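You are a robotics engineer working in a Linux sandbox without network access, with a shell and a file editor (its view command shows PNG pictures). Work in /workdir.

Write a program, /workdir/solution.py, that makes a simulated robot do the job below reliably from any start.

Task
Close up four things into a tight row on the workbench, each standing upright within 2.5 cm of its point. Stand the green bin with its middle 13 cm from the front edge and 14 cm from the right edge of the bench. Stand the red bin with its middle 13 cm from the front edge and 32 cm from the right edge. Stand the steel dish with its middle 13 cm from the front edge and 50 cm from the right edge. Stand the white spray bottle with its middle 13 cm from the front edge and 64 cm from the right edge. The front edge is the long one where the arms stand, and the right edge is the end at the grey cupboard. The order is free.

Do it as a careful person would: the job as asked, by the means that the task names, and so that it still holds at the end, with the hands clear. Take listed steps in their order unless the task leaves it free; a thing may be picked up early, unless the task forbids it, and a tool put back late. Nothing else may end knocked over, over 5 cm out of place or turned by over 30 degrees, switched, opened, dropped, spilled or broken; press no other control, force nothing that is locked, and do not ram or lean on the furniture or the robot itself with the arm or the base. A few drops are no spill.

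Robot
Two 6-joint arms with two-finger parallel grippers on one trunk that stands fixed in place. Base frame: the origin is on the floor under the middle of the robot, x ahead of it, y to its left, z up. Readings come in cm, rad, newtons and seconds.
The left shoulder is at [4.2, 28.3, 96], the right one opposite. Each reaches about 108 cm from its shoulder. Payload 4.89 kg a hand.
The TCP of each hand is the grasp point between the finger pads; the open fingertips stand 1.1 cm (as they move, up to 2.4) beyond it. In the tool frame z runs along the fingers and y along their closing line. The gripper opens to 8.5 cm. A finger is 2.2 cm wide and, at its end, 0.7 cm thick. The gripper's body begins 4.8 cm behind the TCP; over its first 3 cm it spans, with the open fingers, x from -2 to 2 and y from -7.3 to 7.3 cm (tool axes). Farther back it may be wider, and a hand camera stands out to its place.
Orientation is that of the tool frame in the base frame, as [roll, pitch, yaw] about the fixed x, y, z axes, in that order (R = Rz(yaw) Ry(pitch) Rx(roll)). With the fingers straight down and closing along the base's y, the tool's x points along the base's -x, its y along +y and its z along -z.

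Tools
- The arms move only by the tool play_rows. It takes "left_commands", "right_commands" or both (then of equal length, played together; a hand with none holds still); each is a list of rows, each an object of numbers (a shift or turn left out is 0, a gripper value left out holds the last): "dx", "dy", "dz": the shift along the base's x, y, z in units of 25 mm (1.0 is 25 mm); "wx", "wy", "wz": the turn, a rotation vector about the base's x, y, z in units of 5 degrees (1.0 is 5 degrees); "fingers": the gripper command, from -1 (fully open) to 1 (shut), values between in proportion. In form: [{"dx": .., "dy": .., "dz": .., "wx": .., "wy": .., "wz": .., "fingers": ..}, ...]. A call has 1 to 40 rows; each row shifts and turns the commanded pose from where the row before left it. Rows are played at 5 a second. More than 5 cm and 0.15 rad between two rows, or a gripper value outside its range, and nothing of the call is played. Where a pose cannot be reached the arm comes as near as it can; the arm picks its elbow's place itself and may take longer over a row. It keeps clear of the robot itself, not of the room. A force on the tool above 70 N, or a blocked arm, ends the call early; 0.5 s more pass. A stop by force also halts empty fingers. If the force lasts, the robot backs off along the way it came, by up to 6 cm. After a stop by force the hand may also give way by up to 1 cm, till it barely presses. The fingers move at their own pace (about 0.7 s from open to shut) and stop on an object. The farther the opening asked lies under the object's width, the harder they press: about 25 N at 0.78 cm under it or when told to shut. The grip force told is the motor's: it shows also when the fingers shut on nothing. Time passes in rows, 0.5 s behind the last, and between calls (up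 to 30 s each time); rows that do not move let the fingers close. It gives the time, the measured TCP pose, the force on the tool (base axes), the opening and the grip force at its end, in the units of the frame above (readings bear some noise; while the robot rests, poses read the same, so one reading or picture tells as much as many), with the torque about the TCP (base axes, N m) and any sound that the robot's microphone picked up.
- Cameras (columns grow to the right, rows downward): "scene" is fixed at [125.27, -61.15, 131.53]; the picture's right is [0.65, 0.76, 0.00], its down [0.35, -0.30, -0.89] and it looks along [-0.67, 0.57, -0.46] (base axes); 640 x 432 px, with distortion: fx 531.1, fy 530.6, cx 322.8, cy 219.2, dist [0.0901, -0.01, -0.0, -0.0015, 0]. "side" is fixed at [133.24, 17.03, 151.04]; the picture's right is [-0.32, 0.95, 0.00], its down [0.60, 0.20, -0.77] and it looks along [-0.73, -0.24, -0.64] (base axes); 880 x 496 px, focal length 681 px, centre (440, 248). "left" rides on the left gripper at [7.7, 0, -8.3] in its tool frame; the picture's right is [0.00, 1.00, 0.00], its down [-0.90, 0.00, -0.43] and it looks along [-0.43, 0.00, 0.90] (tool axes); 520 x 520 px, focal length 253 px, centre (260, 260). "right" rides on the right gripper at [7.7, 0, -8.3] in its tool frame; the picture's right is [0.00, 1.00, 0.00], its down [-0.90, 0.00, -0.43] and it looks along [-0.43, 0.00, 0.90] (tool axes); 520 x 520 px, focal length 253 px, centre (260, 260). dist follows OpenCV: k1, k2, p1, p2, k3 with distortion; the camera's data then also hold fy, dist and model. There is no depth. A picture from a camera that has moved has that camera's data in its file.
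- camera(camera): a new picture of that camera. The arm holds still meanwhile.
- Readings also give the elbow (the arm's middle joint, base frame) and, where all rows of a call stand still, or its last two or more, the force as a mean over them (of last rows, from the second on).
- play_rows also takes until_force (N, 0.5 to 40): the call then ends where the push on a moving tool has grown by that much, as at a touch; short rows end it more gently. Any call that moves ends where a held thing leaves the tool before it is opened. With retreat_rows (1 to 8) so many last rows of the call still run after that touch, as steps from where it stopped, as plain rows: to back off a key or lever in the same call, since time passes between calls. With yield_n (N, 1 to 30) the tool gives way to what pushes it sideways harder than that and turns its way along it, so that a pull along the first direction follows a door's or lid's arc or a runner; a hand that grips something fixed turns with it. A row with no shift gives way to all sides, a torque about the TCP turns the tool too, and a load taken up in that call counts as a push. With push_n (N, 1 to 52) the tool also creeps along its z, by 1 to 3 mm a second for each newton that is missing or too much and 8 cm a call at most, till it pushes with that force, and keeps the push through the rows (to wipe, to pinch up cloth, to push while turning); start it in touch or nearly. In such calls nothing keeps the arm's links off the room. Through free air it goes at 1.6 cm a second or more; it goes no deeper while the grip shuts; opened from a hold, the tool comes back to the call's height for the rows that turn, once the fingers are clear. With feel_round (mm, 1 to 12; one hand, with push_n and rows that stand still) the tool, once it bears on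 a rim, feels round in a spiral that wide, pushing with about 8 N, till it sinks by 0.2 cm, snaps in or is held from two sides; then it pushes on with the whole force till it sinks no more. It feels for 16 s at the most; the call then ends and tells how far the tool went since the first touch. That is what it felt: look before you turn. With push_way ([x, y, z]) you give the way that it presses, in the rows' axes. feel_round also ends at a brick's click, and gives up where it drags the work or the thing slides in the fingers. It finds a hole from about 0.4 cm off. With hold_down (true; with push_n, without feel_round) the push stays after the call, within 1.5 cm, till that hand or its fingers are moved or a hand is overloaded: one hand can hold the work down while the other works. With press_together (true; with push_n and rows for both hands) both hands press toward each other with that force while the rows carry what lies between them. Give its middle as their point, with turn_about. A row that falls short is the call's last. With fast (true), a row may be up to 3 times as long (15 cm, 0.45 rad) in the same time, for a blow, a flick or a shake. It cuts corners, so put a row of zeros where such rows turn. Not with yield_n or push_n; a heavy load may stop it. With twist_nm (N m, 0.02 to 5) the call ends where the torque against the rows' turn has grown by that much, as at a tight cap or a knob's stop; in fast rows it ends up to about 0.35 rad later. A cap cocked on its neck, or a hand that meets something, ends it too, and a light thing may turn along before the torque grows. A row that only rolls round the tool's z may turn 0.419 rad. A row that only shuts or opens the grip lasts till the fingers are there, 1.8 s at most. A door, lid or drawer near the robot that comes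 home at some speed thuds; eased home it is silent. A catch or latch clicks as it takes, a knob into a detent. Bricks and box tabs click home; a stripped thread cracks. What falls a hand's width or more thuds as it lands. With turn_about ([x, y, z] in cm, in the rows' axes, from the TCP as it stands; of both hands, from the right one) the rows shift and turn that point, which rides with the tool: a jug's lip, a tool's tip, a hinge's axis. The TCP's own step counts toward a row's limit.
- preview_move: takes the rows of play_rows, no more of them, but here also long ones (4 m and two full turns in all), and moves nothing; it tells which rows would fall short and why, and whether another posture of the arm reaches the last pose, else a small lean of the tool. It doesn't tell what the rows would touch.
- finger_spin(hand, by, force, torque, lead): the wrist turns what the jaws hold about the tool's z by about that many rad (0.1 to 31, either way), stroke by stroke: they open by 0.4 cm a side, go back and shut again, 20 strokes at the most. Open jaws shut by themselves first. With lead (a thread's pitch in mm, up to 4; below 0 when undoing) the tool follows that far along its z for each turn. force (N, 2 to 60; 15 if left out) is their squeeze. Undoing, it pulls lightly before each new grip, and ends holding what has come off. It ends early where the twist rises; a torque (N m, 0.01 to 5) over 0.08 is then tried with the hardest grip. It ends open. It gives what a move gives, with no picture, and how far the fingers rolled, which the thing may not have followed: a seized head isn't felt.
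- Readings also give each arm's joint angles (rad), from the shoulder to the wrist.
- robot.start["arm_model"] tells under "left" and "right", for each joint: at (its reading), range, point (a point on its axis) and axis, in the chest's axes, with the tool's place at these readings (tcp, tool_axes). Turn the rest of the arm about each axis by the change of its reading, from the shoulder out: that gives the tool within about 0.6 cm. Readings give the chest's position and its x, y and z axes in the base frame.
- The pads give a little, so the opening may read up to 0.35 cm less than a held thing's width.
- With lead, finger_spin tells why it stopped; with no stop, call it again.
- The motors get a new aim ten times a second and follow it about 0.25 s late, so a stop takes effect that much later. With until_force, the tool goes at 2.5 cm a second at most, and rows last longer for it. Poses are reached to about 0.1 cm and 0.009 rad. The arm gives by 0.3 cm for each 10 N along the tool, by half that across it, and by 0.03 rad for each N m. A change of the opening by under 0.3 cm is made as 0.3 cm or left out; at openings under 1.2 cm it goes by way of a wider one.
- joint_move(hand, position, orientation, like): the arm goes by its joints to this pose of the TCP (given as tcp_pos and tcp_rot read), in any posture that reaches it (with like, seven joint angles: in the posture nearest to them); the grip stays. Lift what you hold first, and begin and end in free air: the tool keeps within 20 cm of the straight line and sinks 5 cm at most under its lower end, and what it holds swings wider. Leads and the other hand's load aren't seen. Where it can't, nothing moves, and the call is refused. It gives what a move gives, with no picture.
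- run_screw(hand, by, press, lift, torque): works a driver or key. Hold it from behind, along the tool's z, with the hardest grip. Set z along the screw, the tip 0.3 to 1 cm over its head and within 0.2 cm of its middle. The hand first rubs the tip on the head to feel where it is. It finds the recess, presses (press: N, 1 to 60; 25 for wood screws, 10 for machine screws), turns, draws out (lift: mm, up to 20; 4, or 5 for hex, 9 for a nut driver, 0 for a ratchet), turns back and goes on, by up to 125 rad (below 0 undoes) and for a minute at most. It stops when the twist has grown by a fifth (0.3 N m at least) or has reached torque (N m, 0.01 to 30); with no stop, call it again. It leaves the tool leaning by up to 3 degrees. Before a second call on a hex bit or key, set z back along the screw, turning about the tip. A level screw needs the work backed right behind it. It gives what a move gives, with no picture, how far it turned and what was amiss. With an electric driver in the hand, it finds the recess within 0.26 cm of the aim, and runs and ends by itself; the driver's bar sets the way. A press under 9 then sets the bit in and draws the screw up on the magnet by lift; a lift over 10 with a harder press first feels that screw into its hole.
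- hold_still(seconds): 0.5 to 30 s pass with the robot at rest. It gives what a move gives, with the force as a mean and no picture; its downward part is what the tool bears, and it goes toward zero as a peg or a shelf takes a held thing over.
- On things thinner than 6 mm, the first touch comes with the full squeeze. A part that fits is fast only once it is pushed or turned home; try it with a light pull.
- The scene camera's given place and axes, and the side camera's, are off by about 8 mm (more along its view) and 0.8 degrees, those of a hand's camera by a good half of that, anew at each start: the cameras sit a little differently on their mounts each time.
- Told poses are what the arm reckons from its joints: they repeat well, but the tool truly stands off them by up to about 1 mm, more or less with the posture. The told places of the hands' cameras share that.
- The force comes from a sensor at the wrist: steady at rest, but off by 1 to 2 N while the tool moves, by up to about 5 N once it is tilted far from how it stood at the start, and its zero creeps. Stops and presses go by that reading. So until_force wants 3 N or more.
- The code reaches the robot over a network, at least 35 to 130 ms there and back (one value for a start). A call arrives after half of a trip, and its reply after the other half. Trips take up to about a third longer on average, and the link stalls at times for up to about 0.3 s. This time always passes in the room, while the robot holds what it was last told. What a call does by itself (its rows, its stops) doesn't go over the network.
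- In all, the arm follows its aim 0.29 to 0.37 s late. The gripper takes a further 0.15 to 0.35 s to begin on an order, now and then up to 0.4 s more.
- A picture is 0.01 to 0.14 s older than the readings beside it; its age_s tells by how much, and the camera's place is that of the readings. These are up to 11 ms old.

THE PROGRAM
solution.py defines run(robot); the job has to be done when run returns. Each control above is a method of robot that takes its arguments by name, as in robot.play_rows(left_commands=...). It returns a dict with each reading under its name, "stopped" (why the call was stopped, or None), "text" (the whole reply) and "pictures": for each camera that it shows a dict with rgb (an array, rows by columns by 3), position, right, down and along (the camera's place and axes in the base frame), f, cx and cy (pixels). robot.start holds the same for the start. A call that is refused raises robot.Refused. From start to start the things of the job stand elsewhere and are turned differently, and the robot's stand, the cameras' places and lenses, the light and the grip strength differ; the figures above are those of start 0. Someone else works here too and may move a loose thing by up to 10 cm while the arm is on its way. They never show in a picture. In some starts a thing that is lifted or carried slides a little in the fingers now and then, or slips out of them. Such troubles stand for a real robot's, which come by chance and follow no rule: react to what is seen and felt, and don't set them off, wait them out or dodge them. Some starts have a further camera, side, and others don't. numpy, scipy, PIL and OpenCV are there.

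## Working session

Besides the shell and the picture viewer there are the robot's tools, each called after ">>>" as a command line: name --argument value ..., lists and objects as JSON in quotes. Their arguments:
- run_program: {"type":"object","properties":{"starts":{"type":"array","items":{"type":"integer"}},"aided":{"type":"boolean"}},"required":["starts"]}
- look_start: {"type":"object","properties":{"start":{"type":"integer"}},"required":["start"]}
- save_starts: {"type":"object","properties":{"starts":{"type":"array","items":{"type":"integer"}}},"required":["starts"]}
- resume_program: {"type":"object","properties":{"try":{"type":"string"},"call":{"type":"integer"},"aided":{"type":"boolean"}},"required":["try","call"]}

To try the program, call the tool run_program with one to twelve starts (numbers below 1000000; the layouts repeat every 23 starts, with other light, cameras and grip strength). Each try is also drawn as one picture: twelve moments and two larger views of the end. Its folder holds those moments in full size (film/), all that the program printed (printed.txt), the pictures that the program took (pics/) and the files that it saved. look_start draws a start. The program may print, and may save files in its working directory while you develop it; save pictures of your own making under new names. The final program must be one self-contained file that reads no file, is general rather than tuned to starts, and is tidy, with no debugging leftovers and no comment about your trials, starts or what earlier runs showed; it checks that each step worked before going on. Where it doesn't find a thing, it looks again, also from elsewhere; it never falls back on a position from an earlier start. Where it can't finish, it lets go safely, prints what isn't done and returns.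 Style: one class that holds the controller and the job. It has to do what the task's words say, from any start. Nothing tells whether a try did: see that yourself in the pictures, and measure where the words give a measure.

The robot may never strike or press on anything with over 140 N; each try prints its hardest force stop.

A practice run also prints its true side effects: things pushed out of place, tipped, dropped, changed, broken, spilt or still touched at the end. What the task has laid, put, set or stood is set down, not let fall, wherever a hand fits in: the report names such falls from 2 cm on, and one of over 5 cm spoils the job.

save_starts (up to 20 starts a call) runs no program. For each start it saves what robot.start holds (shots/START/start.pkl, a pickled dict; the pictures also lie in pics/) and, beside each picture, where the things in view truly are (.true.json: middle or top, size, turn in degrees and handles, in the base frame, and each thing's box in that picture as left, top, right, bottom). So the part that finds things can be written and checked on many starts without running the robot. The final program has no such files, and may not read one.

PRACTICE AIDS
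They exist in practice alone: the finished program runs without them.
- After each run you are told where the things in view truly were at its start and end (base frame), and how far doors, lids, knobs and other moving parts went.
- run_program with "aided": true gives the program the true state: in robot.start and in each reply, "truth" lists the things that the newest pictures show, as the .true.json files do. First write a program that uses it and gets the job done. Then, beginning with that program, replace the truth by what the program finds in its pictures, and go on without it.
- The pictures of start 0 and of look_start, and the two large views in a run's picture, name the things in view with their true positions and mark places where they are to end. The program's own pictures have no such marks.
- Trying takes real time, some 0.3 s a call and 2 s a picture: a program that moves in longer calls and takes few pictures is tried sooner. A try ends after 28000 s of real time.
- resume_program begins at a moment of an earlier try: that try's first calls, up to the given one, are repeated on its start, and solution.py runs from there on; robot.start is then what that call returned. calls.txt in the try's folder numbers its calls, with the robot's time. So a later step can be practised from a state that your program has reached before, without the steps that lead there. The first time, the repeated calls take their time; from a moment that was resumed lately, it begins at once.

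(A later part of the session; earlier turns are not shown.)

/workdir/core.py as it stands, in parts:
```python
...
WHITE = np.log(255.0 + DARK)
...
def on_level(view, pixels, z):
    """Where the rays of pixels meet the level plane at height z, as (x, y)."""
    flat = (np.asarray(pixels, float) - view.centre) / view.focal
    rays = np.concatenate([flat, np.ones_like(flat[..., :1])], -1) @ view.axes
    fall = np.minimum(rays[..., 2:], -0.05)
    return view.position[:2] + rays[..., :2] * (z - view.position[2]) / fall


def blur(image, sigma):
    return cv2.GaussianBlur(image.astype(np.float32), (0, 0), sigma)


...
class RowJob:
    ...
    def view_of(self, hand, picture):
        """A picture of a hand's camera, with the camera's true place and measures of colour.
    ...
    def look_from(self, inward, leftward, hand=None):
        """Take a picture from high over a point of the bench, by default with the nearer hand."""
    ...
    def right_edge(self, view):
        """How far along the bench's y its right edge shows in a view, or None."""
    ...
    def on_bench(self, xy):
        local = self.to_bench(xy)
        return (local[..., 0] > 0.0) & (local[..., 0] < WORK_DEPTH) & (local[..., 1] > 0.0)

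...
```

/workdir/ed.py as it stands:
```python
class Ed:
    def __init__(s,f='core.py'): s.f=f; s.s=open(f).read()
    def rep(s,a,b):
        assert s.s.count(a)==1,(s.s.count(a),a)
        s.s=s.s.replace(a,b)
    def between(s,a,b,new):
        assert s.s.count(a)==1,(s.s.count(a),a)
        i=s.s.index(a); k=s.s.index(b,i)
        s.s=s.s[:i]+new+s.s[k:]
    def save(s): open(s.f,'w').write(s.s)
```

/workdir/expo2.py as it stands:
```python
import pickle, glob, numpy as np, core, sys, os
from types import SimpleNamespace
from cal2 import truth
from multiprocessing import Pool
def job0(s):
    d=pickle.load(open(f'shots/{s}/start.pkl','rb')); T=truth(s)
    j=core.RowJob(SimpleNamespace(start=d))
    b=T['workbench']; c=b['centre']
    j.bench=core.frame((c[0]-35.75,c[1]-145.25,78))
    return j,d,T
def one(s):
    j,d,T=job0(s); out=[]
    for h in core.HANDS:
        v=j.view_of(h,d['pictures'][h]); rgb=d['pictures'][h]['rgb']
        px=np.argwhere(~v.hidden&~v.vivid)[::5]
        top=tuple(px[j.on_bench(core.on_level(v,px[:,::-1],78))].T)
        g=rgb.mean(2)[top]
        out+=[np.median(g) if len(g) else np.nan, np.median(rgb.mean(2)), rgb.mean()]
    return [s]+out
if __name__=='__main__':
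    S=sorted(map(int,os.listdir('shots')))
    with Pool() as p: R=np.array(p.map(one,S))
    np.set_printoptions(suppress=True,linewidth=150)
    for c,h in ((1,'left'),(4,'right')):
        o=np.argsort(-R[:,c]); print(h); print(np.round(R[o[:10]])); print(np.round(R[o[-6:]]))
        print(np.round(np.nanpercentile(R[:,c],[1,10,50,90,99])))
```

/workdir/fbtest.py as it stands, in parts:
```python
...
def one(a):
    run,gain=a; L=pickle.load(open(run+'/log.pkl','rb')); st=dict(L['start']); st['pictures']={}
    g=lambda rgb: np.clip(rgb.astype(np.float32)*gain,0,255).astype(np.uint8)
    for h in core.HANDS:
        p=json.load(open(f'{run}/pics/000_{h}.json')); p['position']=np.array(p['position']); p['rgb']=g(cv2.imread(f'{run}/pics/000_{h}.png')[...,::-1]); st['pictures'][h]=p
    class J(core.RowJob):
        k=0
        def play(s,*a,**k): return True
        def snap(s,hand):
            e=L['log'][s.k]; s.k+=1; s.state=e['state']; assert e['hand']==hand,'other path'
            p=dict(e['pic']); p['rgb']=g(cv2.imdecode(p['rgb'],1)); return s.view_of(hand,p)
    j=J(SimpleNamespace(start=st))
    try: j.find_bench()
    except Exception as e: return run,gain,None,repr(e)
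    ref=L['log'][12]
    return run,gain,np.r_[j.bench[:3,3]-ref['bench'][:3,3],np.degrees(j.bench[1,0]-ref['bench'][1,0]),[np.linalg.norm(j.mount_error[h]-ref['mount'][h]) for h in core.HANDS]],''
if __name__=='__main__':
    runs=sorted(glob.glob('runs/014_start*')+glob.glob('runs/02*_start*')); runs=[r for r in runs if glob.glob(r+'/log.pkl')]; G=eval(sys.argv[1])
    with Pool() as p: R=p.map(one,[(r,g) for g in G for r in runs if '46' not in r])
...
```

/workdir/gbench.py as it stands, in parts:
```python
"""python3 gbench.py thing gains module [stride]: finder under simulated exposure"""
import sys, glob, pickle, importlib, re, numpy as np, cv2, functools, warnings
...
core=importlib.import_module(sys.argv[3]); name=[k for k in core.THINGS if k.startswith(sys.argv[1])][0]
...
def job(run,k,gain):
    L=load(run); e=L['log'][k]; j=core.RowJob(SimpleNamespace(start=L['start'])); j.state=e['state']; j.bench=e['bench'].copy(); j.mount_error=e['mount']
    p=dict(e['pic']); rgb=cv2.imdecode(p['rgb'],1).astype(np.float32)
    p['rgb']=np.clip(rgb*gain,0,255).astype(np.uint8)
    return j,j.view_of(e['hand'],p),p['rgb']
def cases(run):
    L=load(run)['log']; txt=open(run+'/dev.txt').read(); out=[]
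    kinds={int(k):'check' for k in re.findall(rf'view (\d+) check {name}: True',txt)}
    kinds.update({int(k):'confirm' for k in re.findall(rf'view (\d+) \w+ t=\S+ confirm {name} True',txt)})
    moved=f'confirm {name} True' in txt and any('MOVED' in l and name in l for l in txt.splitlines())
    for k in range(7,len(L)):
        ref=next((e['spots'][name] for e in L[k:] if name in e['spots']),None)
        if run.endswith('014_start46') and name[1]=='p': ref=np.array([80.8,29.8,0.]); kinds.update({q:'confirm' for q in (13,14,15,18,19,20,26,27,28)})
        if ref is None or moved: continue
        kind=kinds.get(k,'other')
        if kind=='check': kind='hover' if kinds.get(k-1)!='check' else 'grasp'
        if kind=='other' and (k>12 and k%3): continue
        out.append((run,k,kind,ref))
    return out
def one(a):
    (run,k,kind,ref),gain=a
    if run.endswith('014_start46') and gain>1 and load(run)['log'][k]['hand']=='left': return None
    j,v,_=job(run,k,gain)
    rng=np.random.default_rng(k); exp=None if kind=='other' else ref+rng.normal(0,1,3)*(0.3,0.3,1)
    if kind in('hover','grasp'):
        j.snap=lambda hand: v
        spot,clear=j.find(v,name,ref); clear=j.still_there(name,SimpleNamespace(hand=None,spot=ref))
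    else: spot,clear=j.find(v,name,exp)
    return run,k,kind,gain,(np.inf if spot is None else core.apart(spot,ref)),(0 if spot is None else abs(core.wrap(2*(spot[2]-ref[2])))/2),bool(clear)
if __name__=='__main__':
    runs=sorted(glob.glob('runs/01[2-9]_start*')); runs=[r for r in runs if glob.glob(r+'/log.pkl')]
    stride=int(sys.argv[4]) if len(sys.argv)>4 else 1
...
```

View /tmp/m1.png

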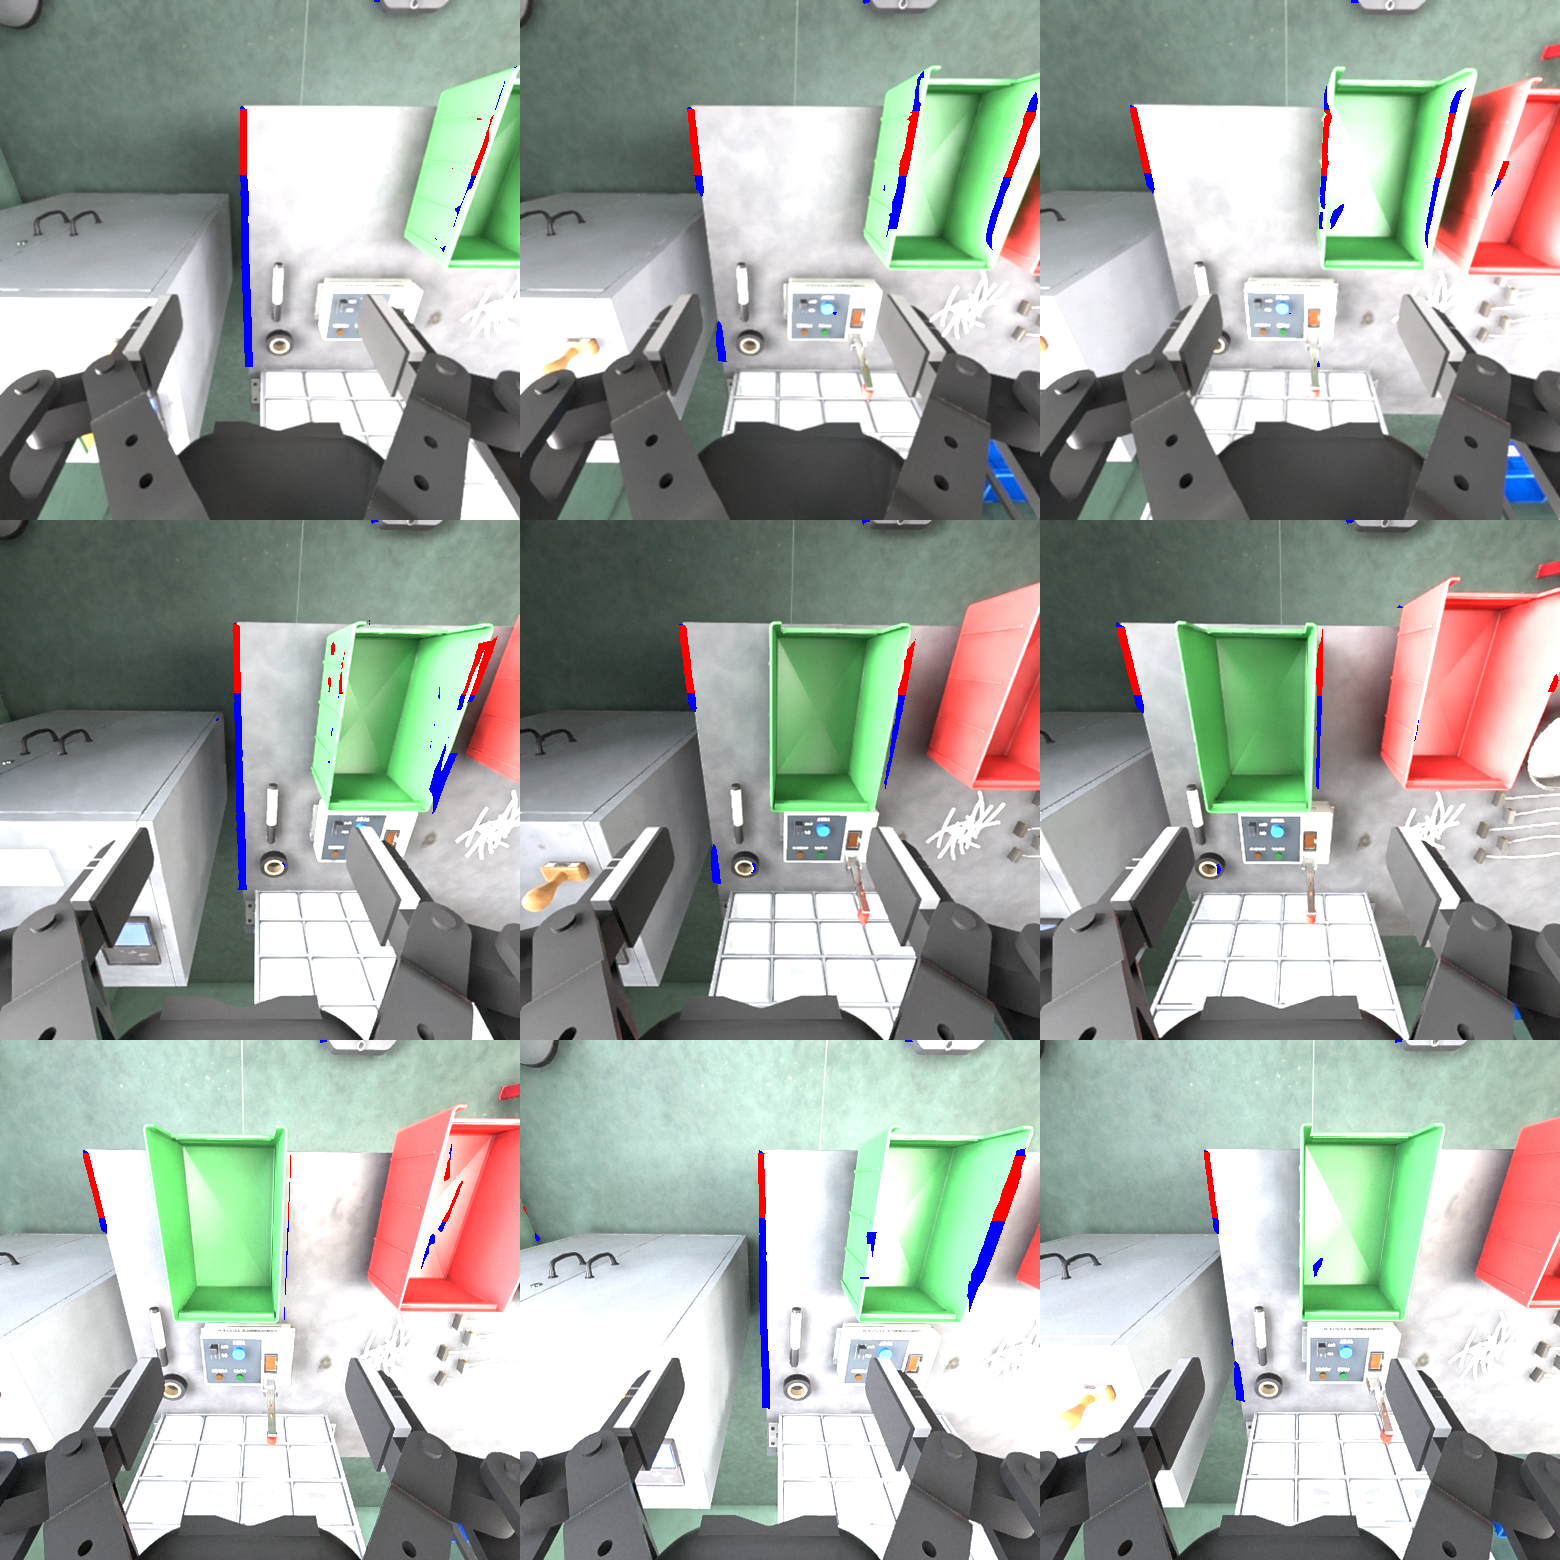

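```bash
cd /workdir; cp core.py core_v7.py; python3 - <<'EOF'
from ed import Ed
e=Ed()
e.rep('''            over_blue=logs[..., 1] - logs[..., 2], clipped=blur(logs.max(2), 0.8) > WHITE - 0.02)
''','''            over_blue=logs[..., 1] - logs[..., 2],
            pale=np.where(blur(logs.max(2), 0.8) > WHITE - 0.02, 0.25, 1.0))
''')
e.rep('''        The measures are logarithms: of the brightness, and of green over red and over blue.
''','''        The measures are logarithms: of the brightness, and of green over red and over blue.
        Where the picture is clipped, colours are pale: they keep only a share of their strength.
''')
e.rep('''        view.vivid = np.abs([blur(view.over_red, 1.0), blur(view.over_blue, 1.0)]).max(0) > 0.33
''','''        strength = np.abs([blur(view.over_red, 1.0), blur(view.over_blue, 1.0)]).max(0)
        view.vivid = strength > 0.33 * view.pale
''')
e.rep('''        """A bin, by the outline of its colour, which looks paler where the picture is clipped."""
''','''        """A bin, by the outline of its colour."""
''')
e.rep('''        pale = np.where(view.clipped, 0.25, 1.0)
        green = (over_red > 0.22 * pale) & (over_blue > 0.24 * pale)
        red = (over_red < -0.27 * pale) & (np.abs(over_blue) < np.minimum(0.25, -0.6 * over_red))
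''','''        green = (over_red > 0.22 * view.pale) & (over_blue > 0.24 * view.pale)
        red = (over_red < -0.27 * view.pale) & (np.abs(over_blue) < np.minimum(0.25, -0.6 * over_red))
'''.replace('''        red = (over_red < -0.27 * view.pale) & (np.abs(over_blue) < np.minimum(0.25, -0.6 * over_red))
''','''        red = over_red < -0.27 * view.pale
        red &= np.abs(over_blue) < np.minimum(0.25, -0.6 * over_red)
'''))
e.rep('''    def right_edge(self, view):
        """How far along the bench's y its right edge shows in a view, or None."""''','''    def right_edge(self, view, doubt=6.0):
        """How far along the bench's y its right edge shows, near its last fit; None if unseen."""''')
e.rep('''        keep = (local[:, 0] > 0.5) & (local[:, 0] < 10.0)
''','''        keep = (local[:, 0] > 0.5) & (local[:, 0] < 10.0) & (np.abs(local[:, 1]) < doubt)
''')
e.rep('''            edge = self.right_edge(self.look_from(5.0, leftward))
''','''            edge = self.right_edge(self.look_from(5.0, leftward), doubt=np.inf)
''')
e.save()
EOF
python3 fbtest.py "[1.0,1.25,1.4,1.7,2.0]"; sed -n '/PLAN spray/,$p' runs/021_start57/dev.txt | cut -c1-190
```

```text
1.0 []
[-0. -0.  0.  0.  0.  0.] [0.   0.   0.   0.02 0.   0.  ]
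1.25 []
[-0.   -0.    0.   -0.    0.    0.01] [0.01 0.01 0.   0.02 0.04 0.04]
1.4 []
[-0.   -0.    0.   -0.    0.01  0.01] [0.05 0.01 0.   0.03 0.04 0.06]
1.7 []
[-0.01 -0.02  0.   -0.01  0.02  0.01] [0.04 0.08 0.   0.05 0.06 0.06]
2.0 []
[ 0.01 -0.    0.    0.01  0.02  0.05] [0.65 0.19 0.   0.37 0.15 0.68]
    runs/014_start42 [0.65 0.19 0.   0.37 0.06 0.68]
PLAN spray bottle left score=3.8 open=7.0 at [ 62.9  49.3 103.4] rpy [0. 0. 1.] -> [ 68.2  12.8 103.4] end [68.2 12.8  0.1]
  t=236.5 left rows=1 {} pos=[58.63, 42.25, 113.68] F=[-0.7, 0.1, 0.0] T=[-0.01, -0.11, 0.01] w=6.99 g=0.0 stop=None []
  t=240.0 left rows=5 {'until_force': 5.0} pos=[62.93, 49.28, 109.99] F=[-0.2, -0.3, 0.2] T=[0.04, -0.02, 0.01] w=6.99 g=0.0 stop=None []
view 33 check spray bottle: True [-0.  -0.1 -0.6] 
  t=244.0 left rows=9 {'until_force': 5.0} pos=[62.91, 49.26, 103.38] F=[-0.1, -0.1, 0.5] T=[0.01, -0.02, -0.01] w=6.99 g=0.1 stop=None []
view 34 check spray bottle: True [-0.  -0.   0.3] 
  load -0.6 [0.0, -0.05, -0.01]
  t=247.6 left rows=1 {} pos=[62.92, 49.24, 103.39] F=[-0.2, -0.5, 0.7] T=[-0.06, -0.09, -0.03] w=2.39 g=39.9 stop=None []
  t=249.3 left rows=5 {} pos=[62.94, 49.3, 105.47] F=[-0.6, -0.2, -3.0] T=[0.09, -0.16, 0.0] w=2.39 g=39.7 stop=None []
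  load 3.3 [0.06, -0.15, 0.0]
  t=251.6 left rows=34 {'until_force': 3.0} pos=[62.94, 49.3, 105.47] F=[-0.1, 0.0, -5.2] T=[0.04, -0.03, -0.01] w=2.39 g=40.0 stop=stopped in row 2 (left hand): the force on the tool change
  t=252.9 left rows=9 {'until_force': 6.0} pos=[62.97, 49.28, 105.47] F=[-0.6, -0.1, -5.4] T=[0.04, -0.08, 0.01] w=2.39 g=40.0 stop=stopped in row 3 (left hand): the force on the tool change
  t=254.4 left rows=1 {} pos=[62.92, 49.25, 105.47] F=[0.0, 0.0, -0.1] T=[0.01, -0.01, -0.01] w=6.99 g=0.1 stop=None []
CARRY spray bottle False
  t=259.6 left rows=1 {} pos=[58.69, 42.26, 113.72] F=[-0.1, 0.3, -0.1] T=[-0.05, 0.01, 0.0] w=8.51 g=0.1 stop=None []
  stock 35: fresh+ [] hints {'steel': [68.5, -1.7, 0.0]}
view 35 left t=259.6 confirm spray bottle True  [62.9 49.4  2.4] 
  stock 36: fresh+ ['red b'] hints {}
view 36 right t=264.8 confirm green bin True  [ 68.2 -37.    0. ] 
  stock 37: fresh+ [] hints {}
view 37 right t=268.2 confirm steel dish True  [68.8 -1.2  0. ] 
  stock 38: fresh+ [] hints {}
view 38 left t=274.3 confirm spray bottle True  [62.9 49.3  1.9] 
PLAN spray bottle left score=3.6 open=7.0 at [ 62.9  49.3 103.4] rpy [0. 0. 2.] -> [ 68.2  12.8 103.4] end [68.2 12.8  0.1]
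  t=276.1 left rows=1 {} pos=[58.67, 42.33, 113.75] F=[-0.3, -0.1, 0.1] T=[0.0, -0.04, 0.01] w=6.99 g=0.0 stop=None []
  t=279.4 left rows=4 {'until_force': 5.0} pos=[62.96, 49.35, 110.01] F=[0.0, -0.1, 0.6] T=[0.0, 0.02, 0.0] w=6.99 g=0.1 stop=None []
view 39 check spray bottle: True [-0.1 -0.1  0. ] 
  t=283.5 left rows=9 {'until_force': 5.0} pos=[62.91, 49.29, 103.44] F=[-0.5, 0.1, -0.1] T=[-0.01, -0.07, 0.02] w=6.99 g=0.1 stop=None []
view 40 check spray bottle: True [-0.  -0.1 -0.1] 
  load 0.1 [0.02, -0.06, 0.01]
  t=286.9 left rows=1 {} pos=[62.9, 49.3, 103.45] F=[0.1, 0.5, 0.0] T=[-0.01, -0.01, 0.0] w=2.39 g=39.9 stop=None []
  t=288.7 left rows=5 {} pos=[63.03, 49.35, 105.58] F=[-0.4, -0.6, 0.8] T=[0.05, -0.12, -0.03] w=2.39 g=39.4 stop=None []
  load -2.5 [0.06, -0.06, -0.01]
  t=291.2 left rows=9 {'until_force': 6.0} pos=[63.01, 49.29, 105.58] F=[0.4, -0.2, -4.3] T=[0.1, -0.12, -0.02] w=2.39 g=39.7 stop=stopped in row 4 (left hand): the force on the tool changed
  t=293.6 left rows=1 {} pos=[63.05, 49.3, 105.63] F=[-0.2, -0.2, -0.5] T=[0.02, -0.04, 0.0] w=7.03 g=0.0 stop=None []
CARRY spray bottle False
  t=298.8 left rows=1 {} pos=[58.81, 42.38, 113.69] F=[0.3, 0.1, 0.2] T=[0.0, 0.04, 0.02] w=8.51 g=0.1 stop=None []
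  stock 41: fresh+ [] hints {'steel': [68.6, -1.6, 0.0]}
view 41 left t=298.8 confirm spray bottle True  [62.9 49.3  2.6] 
  stock 42: fresh+ ['red b'] hints {}
view 42 right t=303.8 confirm green bin True  [ 68.1 -37.    0.1] 
  stock 43: fresh+ [] hints {}
view 43 right t=307.3 confirm steel dish True  [68.7 -1.3  0. ] 
  stock 44: fresh+ [] hints {}
view 44 left t=313.5 confirm spray bottle True  [62.8 49.3  3. ] 
PLAN spray bottle left score=3.5 open=7.0 at [ 62.8  49.3 103.4] rpy [ 0. -8.  3.] -> [ 68.2  12.8 103.4] end [68.2 12.8  0.1]
  t=315.3 left rows=1 {} pos=[58.61, 42.32, 113.72] F=[-0.7, 0.1, -0.1] T=[-0.02, -0.1, 0.0] w=7.03 g=0.1 stop=None []
  t=318.6 left rows=5 {'until_force': 5.0} pos=[61.87, 49.26, 109.89] F=[0.1, 0.0, -0.1] T=[0.01, 0.02, 0.01] w=7.03 g=0.1 stop=None []
view 45 check spray bottle: True [ 0.  -0.1 -1.1] 
  t=322.6 left rows=9 {'until_force': 5.0} pos=[62.89, 49.29, 103.41] F=[-0.2, 0.0, -0.1] T=[-0.01, -0.03, 0.02] w=7.03 g=0.1 stop=None []
view 46 check spray bottle: True [ 0.  -0.1 -0.8] 
  load 0.1 [-0.01, -0.02, 0.02]
  t=326.0 left rows=1 {} pos=[62.89, 49.28, 103.42] F=[0.1, -0.6, 0.1] T=[-0.03, -0.02, 0.0] w=2.39 g=40.2 stop=None []
  t=327.8 left rows=5 {} pos=[62.87, 49.43, 105.48] F=[1.3, 0.5, 1.5] T=[0.04, 0.01, 0.02] w=2.39 g=25.8 stop=None []
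  load -2.3 [0.05, -0.05, 0.03]
  t=330.3 left rows=9 {'until_force': 6.0} pos=[62.87, 49.43, 105.49] F=[1.1, 0.3, -0.5] T=[0.09, -0.09, 0.04] w=2.39 g=39.9 stop=stopped in row 4 (left hand): the force on the tool changed 
  t=331.8 left rows=1 {} pos=[62.83, 49.41, 105.47] F=[-0.3, -0.1, -0.3] T=[0.02, -0.05, 0.0] w=6.99 g=0.1 stop=None []
CARRY spray bottle False
  t=336.9 left rows=1 {} pos=[58.7, 42.3, 113.74] F=[-0.1, 0.0, 0.0] T=[-0.02, -0.01, 0.01] w=8.51 g=0.0 stop=None []
  stock 47: fresh+ [] hints {'steel': [68.7, -1.7, 0.0]}
view 47 left t=336.9 confirm spray bottle True  [62.8 49.5  3.7] 
  stock 48: fresh+ ['red b'] hints {}
view 48 right t=342.1 confirm green bin True  [ 68.1 -37.    0.1] 
  stock 49: fresh+ [] hints {}
view 49 right t=345.6 confirm steel dish True  [68.7 -1.3  0. ] 
  stock 50: fresh+ [] hints {}
view 50 left t=351.4 confirm spray bottle True  [62.9 49.5  4.1] 
PLAN spray bottle left score=3.4 open=7.0 at [ 62.9  49.5 103.4] rpy [0. 0. 4.] -> [ 68.2  12.8 103.4] end [68.2 12.8  0.1]
  t=353.3 left rows=1 {} pos=[58.56, 42.49, 113.69] F=[-1.0, 0.0, 0.1] T=[-0.01, -0.13, 0.01] w=6.99 g=0.0 stop=None []
  t=356.6 left rows=4 {'until_force': 5.0} pos=[62.85, 49.56, 109.99] F=[-0.1, -0.4, 0.2] T=[0.04, -0.01, 0.02] w=6.99 g=0.0 stop=None []
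view 51 check spray bottle: True [-0.1 -0.1 -1. ] 
  t=360.6 left rows=9 {'until_force': 5.0} pos=[62.9, 49.56, 103.46] F=[-0.2, -0.2, 0.1] T=[0.0, -0.03, 0.01] w=6.99 g=0.1 stop=None []
view 52 check spray bottle: True [-0.  -0.1 -0.4] 
  load -0.3 [0.01, 0.0, 0.02]
  t=364.1 left rows=1 {} pos=[62.91, 49.52, 103.48] F=[-0.4, -1.1, 0.8] T=[0.0, -0.1, -0.01] w=2.39 g=39.7 stop=None []
  t=365.8 left rows=5 {} pos=[62.84, 49.57, 105.24] F=[-0.1, -0.2, -8.2] T=[0.02, -0.02, 0.0] w=2.39 g=39.9 stop=None []
  load 8.3 [0.04, -0.04, 0.0]
  t=372.2 left rows=34 {'until_force': 3.0} pos=[62.91, 40.63, 104.84] F=[-0.1, -0.4, -8.0] T=[0.04, -0.02, 0.0] w=2.39 g=39.9 stop=stopped in row 11 (left hand): the force on the tool chang
  t=374.1 left rows=7 {'until_force': 6.0} pos=[62.9, 40.58, 103.81] F=[-0.2, -0.6, -5.4] T=[0.09, -0.09, 0.01] w=2.39 g=40.3 stop=stopped in row 6 (left hand): the force on the tool changed
  t=375.6 left rows=1 {} pos=[62.9, 40.62, 103.86] F=[-0.3, -0.2, -0.1] T=[0.04, -0.03, 0.0] w=7.03 g=0.1 stop=None []
CARRY spray bottle False
  t=381.4 left rows=1 {} pos=[58.57, 33.53, 113.7] F=[0.2, 0.1, -0.2] T=[-0.02, 0.04, -0.01] w=8.51 g=0.1 stop=None []
  stock 53: fresh+ ['steel'] hints {'red b': [68.9, -19.3, 1.4]}
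view 53 left t=381.4 confirm spray bottle True  [62.9 40.6  4.3] 
  stock 54: fresh+ ['red b'] hints {}
view 54 right t=386.7 confirm green bin True  [ 68.1 -37.   -0. ] 
  stock 55: fresh+ [] hints {}
view 55 left t=391.8 confirm spray bottle True  [62.9 40.5  3.8] 
PLAN spray bottle left score=3.3 open=7.0 at [ 62.9  40.5 103.4] rpy [ 0. -8.  4.] -> [ 68.2  12.8 103.4] end [68.2 12.8  0.1]
  t=393.6 left rows=1 {} pos=[58.56, 33.6, 113.66] F=[-0.5, -0.1, -0.3] T=[-0.01, -0.06, -0.01] w=7.03 g=0.0 stop=None []
  t=396.9 left rows=5 {'until_force': 5.0} pos=[62.03, 40.42, 109.9] F=[0.1, -0.1, -0.1] T=[0.01, 0.02, 0.02] w=7.03 g=0.0 stop=None []
view 56 check spray bottle: True [ 0.  -0.1 -0.3] 
  t=400.9 left rows=9 {'until_force': 5.0} pos=[62.77, 40.55, 103.38] F=[0.2, -0.4, 0.0] T=[0.04, 0.03, 0.02] w=7.03 g=0.1 stop=None []
view 57 check spray bottle: True [-0.  -0.   0.6] 
  load 0.2 [0.02, 0.06, 0.01]
  t=404.3 left rows=1 {} pos=[62.81, 40.56, 103.39] F=[-0.4, -0.7, -0.3] T=[0.0, -0.05, 0.02] w=2.39 g=39.9 stop=None []
  t=406.1 left rows=5 {} pos=[62.91, 40.59, 105.31] F=[0.3, -0.4, -9.0] T=[0.05, 0.02, 0.0] w=2.39 g=39.2 stop=None []
  load 8.8 [0.0, 0.05, 0.0]
  t=421.9 left rows=29 {'until_force': 3.0} pos=[68.19, 12.8, 104.74] F=[-0.4, -0.4, -8.3] T=[0.05, -0.03, 0.02] w=2.39 g=39.7 stop=None []
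  t=424.2 left rows=7 {'until_force': 6.0} pos=[68.19, 12.77, 103.4] F=[0.9, 0.2, -6.0] T=[0.07, -0.03, 0.01] w=2.39 g=39.8 stop=stopped in row 7 (left hand): the force on the tool changed b
  t=425.9 left rows=1 {} pos=[68.18, 12.78, 103.49] F=[0.2, -0.1, -0.3] T=[0.01, 0.03, 0.02] w=7.03 g=0.0 stop=None []
CARRY spray bottle True
  t=431.5 left rows=1 {} pos=[63.82, 5.94, 113.73] F=[0.0, 0.1, -0.3] T=[-0.02, -0.01, 0.0] w=8.51 g=0.1 stop=None []
  stock 58: fresh+ ['steel', 'red b'] hints {'green': [73.9, -47.0, 0.9]}
view 58 left t=431.5 confirm spray bottle True  [68.4 12.8  0. ] 
  stock 59: fresh+ [] hints {}
view 59 right t=438.3 confirm green bin True  [ 68.1 -37.    0. ] 
cpu 25.061465793
```

```bash
cd /workdir; cat > spoil.py <<'EOF'
import numpy as np, cv2
def spoil(rgb,g):
    x=rgb.astype(np.float32)
    if not isinstance(g,str): x=x*g
    elif g=='warm': x=x*(1.06,1,0.93)
    elif g=='cold': x=x*(0.93,1,1.06)
    elif g=='green': x=x*(0.96,1.03,0.96)
    elif g=='pink': x=x*(1.03,0.96,1.03)
    elif g=='blur': x=cv2.GaussianBlur(x,(0,0),1.2)
    elif g=='grain': x=x+np.random.default_rng(0).normal(0,6,x.shape)
    return np.clip(x,0,255).astype(np.uint8)
EOF
python3 - <<'EOF'
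s=open('fbtest.py').read()
s=s.replace("g=lambda rgb: np.clip(rgb.astype(np.float32)*gain,0,255).astype(np.uint8)","from spoil import spoil; g=lambda rgb: spoil(rgb,gain)")
open('fbtest.py','w').write(s)
s=open('gbench.py').read()
s=s.replace("p['rgb']=np.clip(rgb*gain,0,255).astype(np.uint8)","from spoil import spoil; p['rgb']=spoil(rgb,gain)").replace("and gain>1 and","and gain!=1 and").replace("runs/01[2-9]_start*","runs/0[12]*_start*").replace("if glob.glob(r+'/log.pkl')]","if glob.glob(r+'/log.pkl') and r>'runs/012' and '020_' not in r]")
s=s.replace("if kind=='other' and (k>12 and k%3): continue","if kind=='other' and (k>12 and k%6): continue")
open('gbench.py','w').write(s)
EOF
python3 - <<'EOF'
import pickle, numpy as np, os
# the natural spread of the casts, from the saved starts
from expo2 import job0
import core
C=[]
for s in sorted(map(int,os.listdir('shots'))):
    j,d,T=job0(s)
    for h in core.HANDS:
        v=j.view_of(h,d['pictures'][h]); px=np.argwhere(~v.hidden&~v.vivid)[::5]
        top=tuple(px[j.on_bench(core.on_level(v,px[:,::-1],78))].T)
        C.append((np.median(v.over_red[top]),np.median(v.over_blue[top])))
C=np.array(C); print('cast',np.round(np.percentile(C,[0,5,50,95,100],axis=0).T,3),C.std(0))
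EOF
python3 fbtest.py "['warm','cold','green','pink','blur','grain']"
```

```text
cast [[-0.247 -0.063 -0.006  0.054  0.26 ]
 [-0.143 -0.063 -0.005  0.06   0.159]] [0.04087025 0.03813959]
warm []
[0. 0. 0. 0. 0. 0.] [0.01 0.03 0.   0.06 0.   0.04]
cold []
[0.   0.01 0.   0.   0.   0.  ] [0.01 0.07 0.   0.02 0.   0.04]
green []
[0. 0. 0. 0. 0. 0.] [0.01 0.07 0.   0.02 0.08 0.04]
pink []
[0. 0. 0. 0. 0. 0.] [0.01 0.01 0.   0.04 0.   0.04]
blur []
[ 0.01 -0.04  0.    0.01  0.04  0.07] [0.49 0.2  0.   0.24 0.13 0.61]
    runs/014_start42 [0.49 0.2  0.   0.24 0.13 0.61]
grain []
[ 0.   -0.    0.    0.01  0.01  0.01] [0.03 0.11 0.   0.05 0.07 0.08]
```

```bash
cd /workdir; cp core.py core_t.py; (for t in st sp gr re; do echo == $t; python3 gbench.py $t "[1.0,1.5,'warm','cold','green','pink','blur','grain']" core_t 4 2>&1 | cut -c1-330; done) > /tmp/gb_all.txt; cat /tmp/gb_all.txt
```

```text
Still running in the background as job /tmp/bash_jobs.1000/d9f292a97e52 (pid 7942).
```

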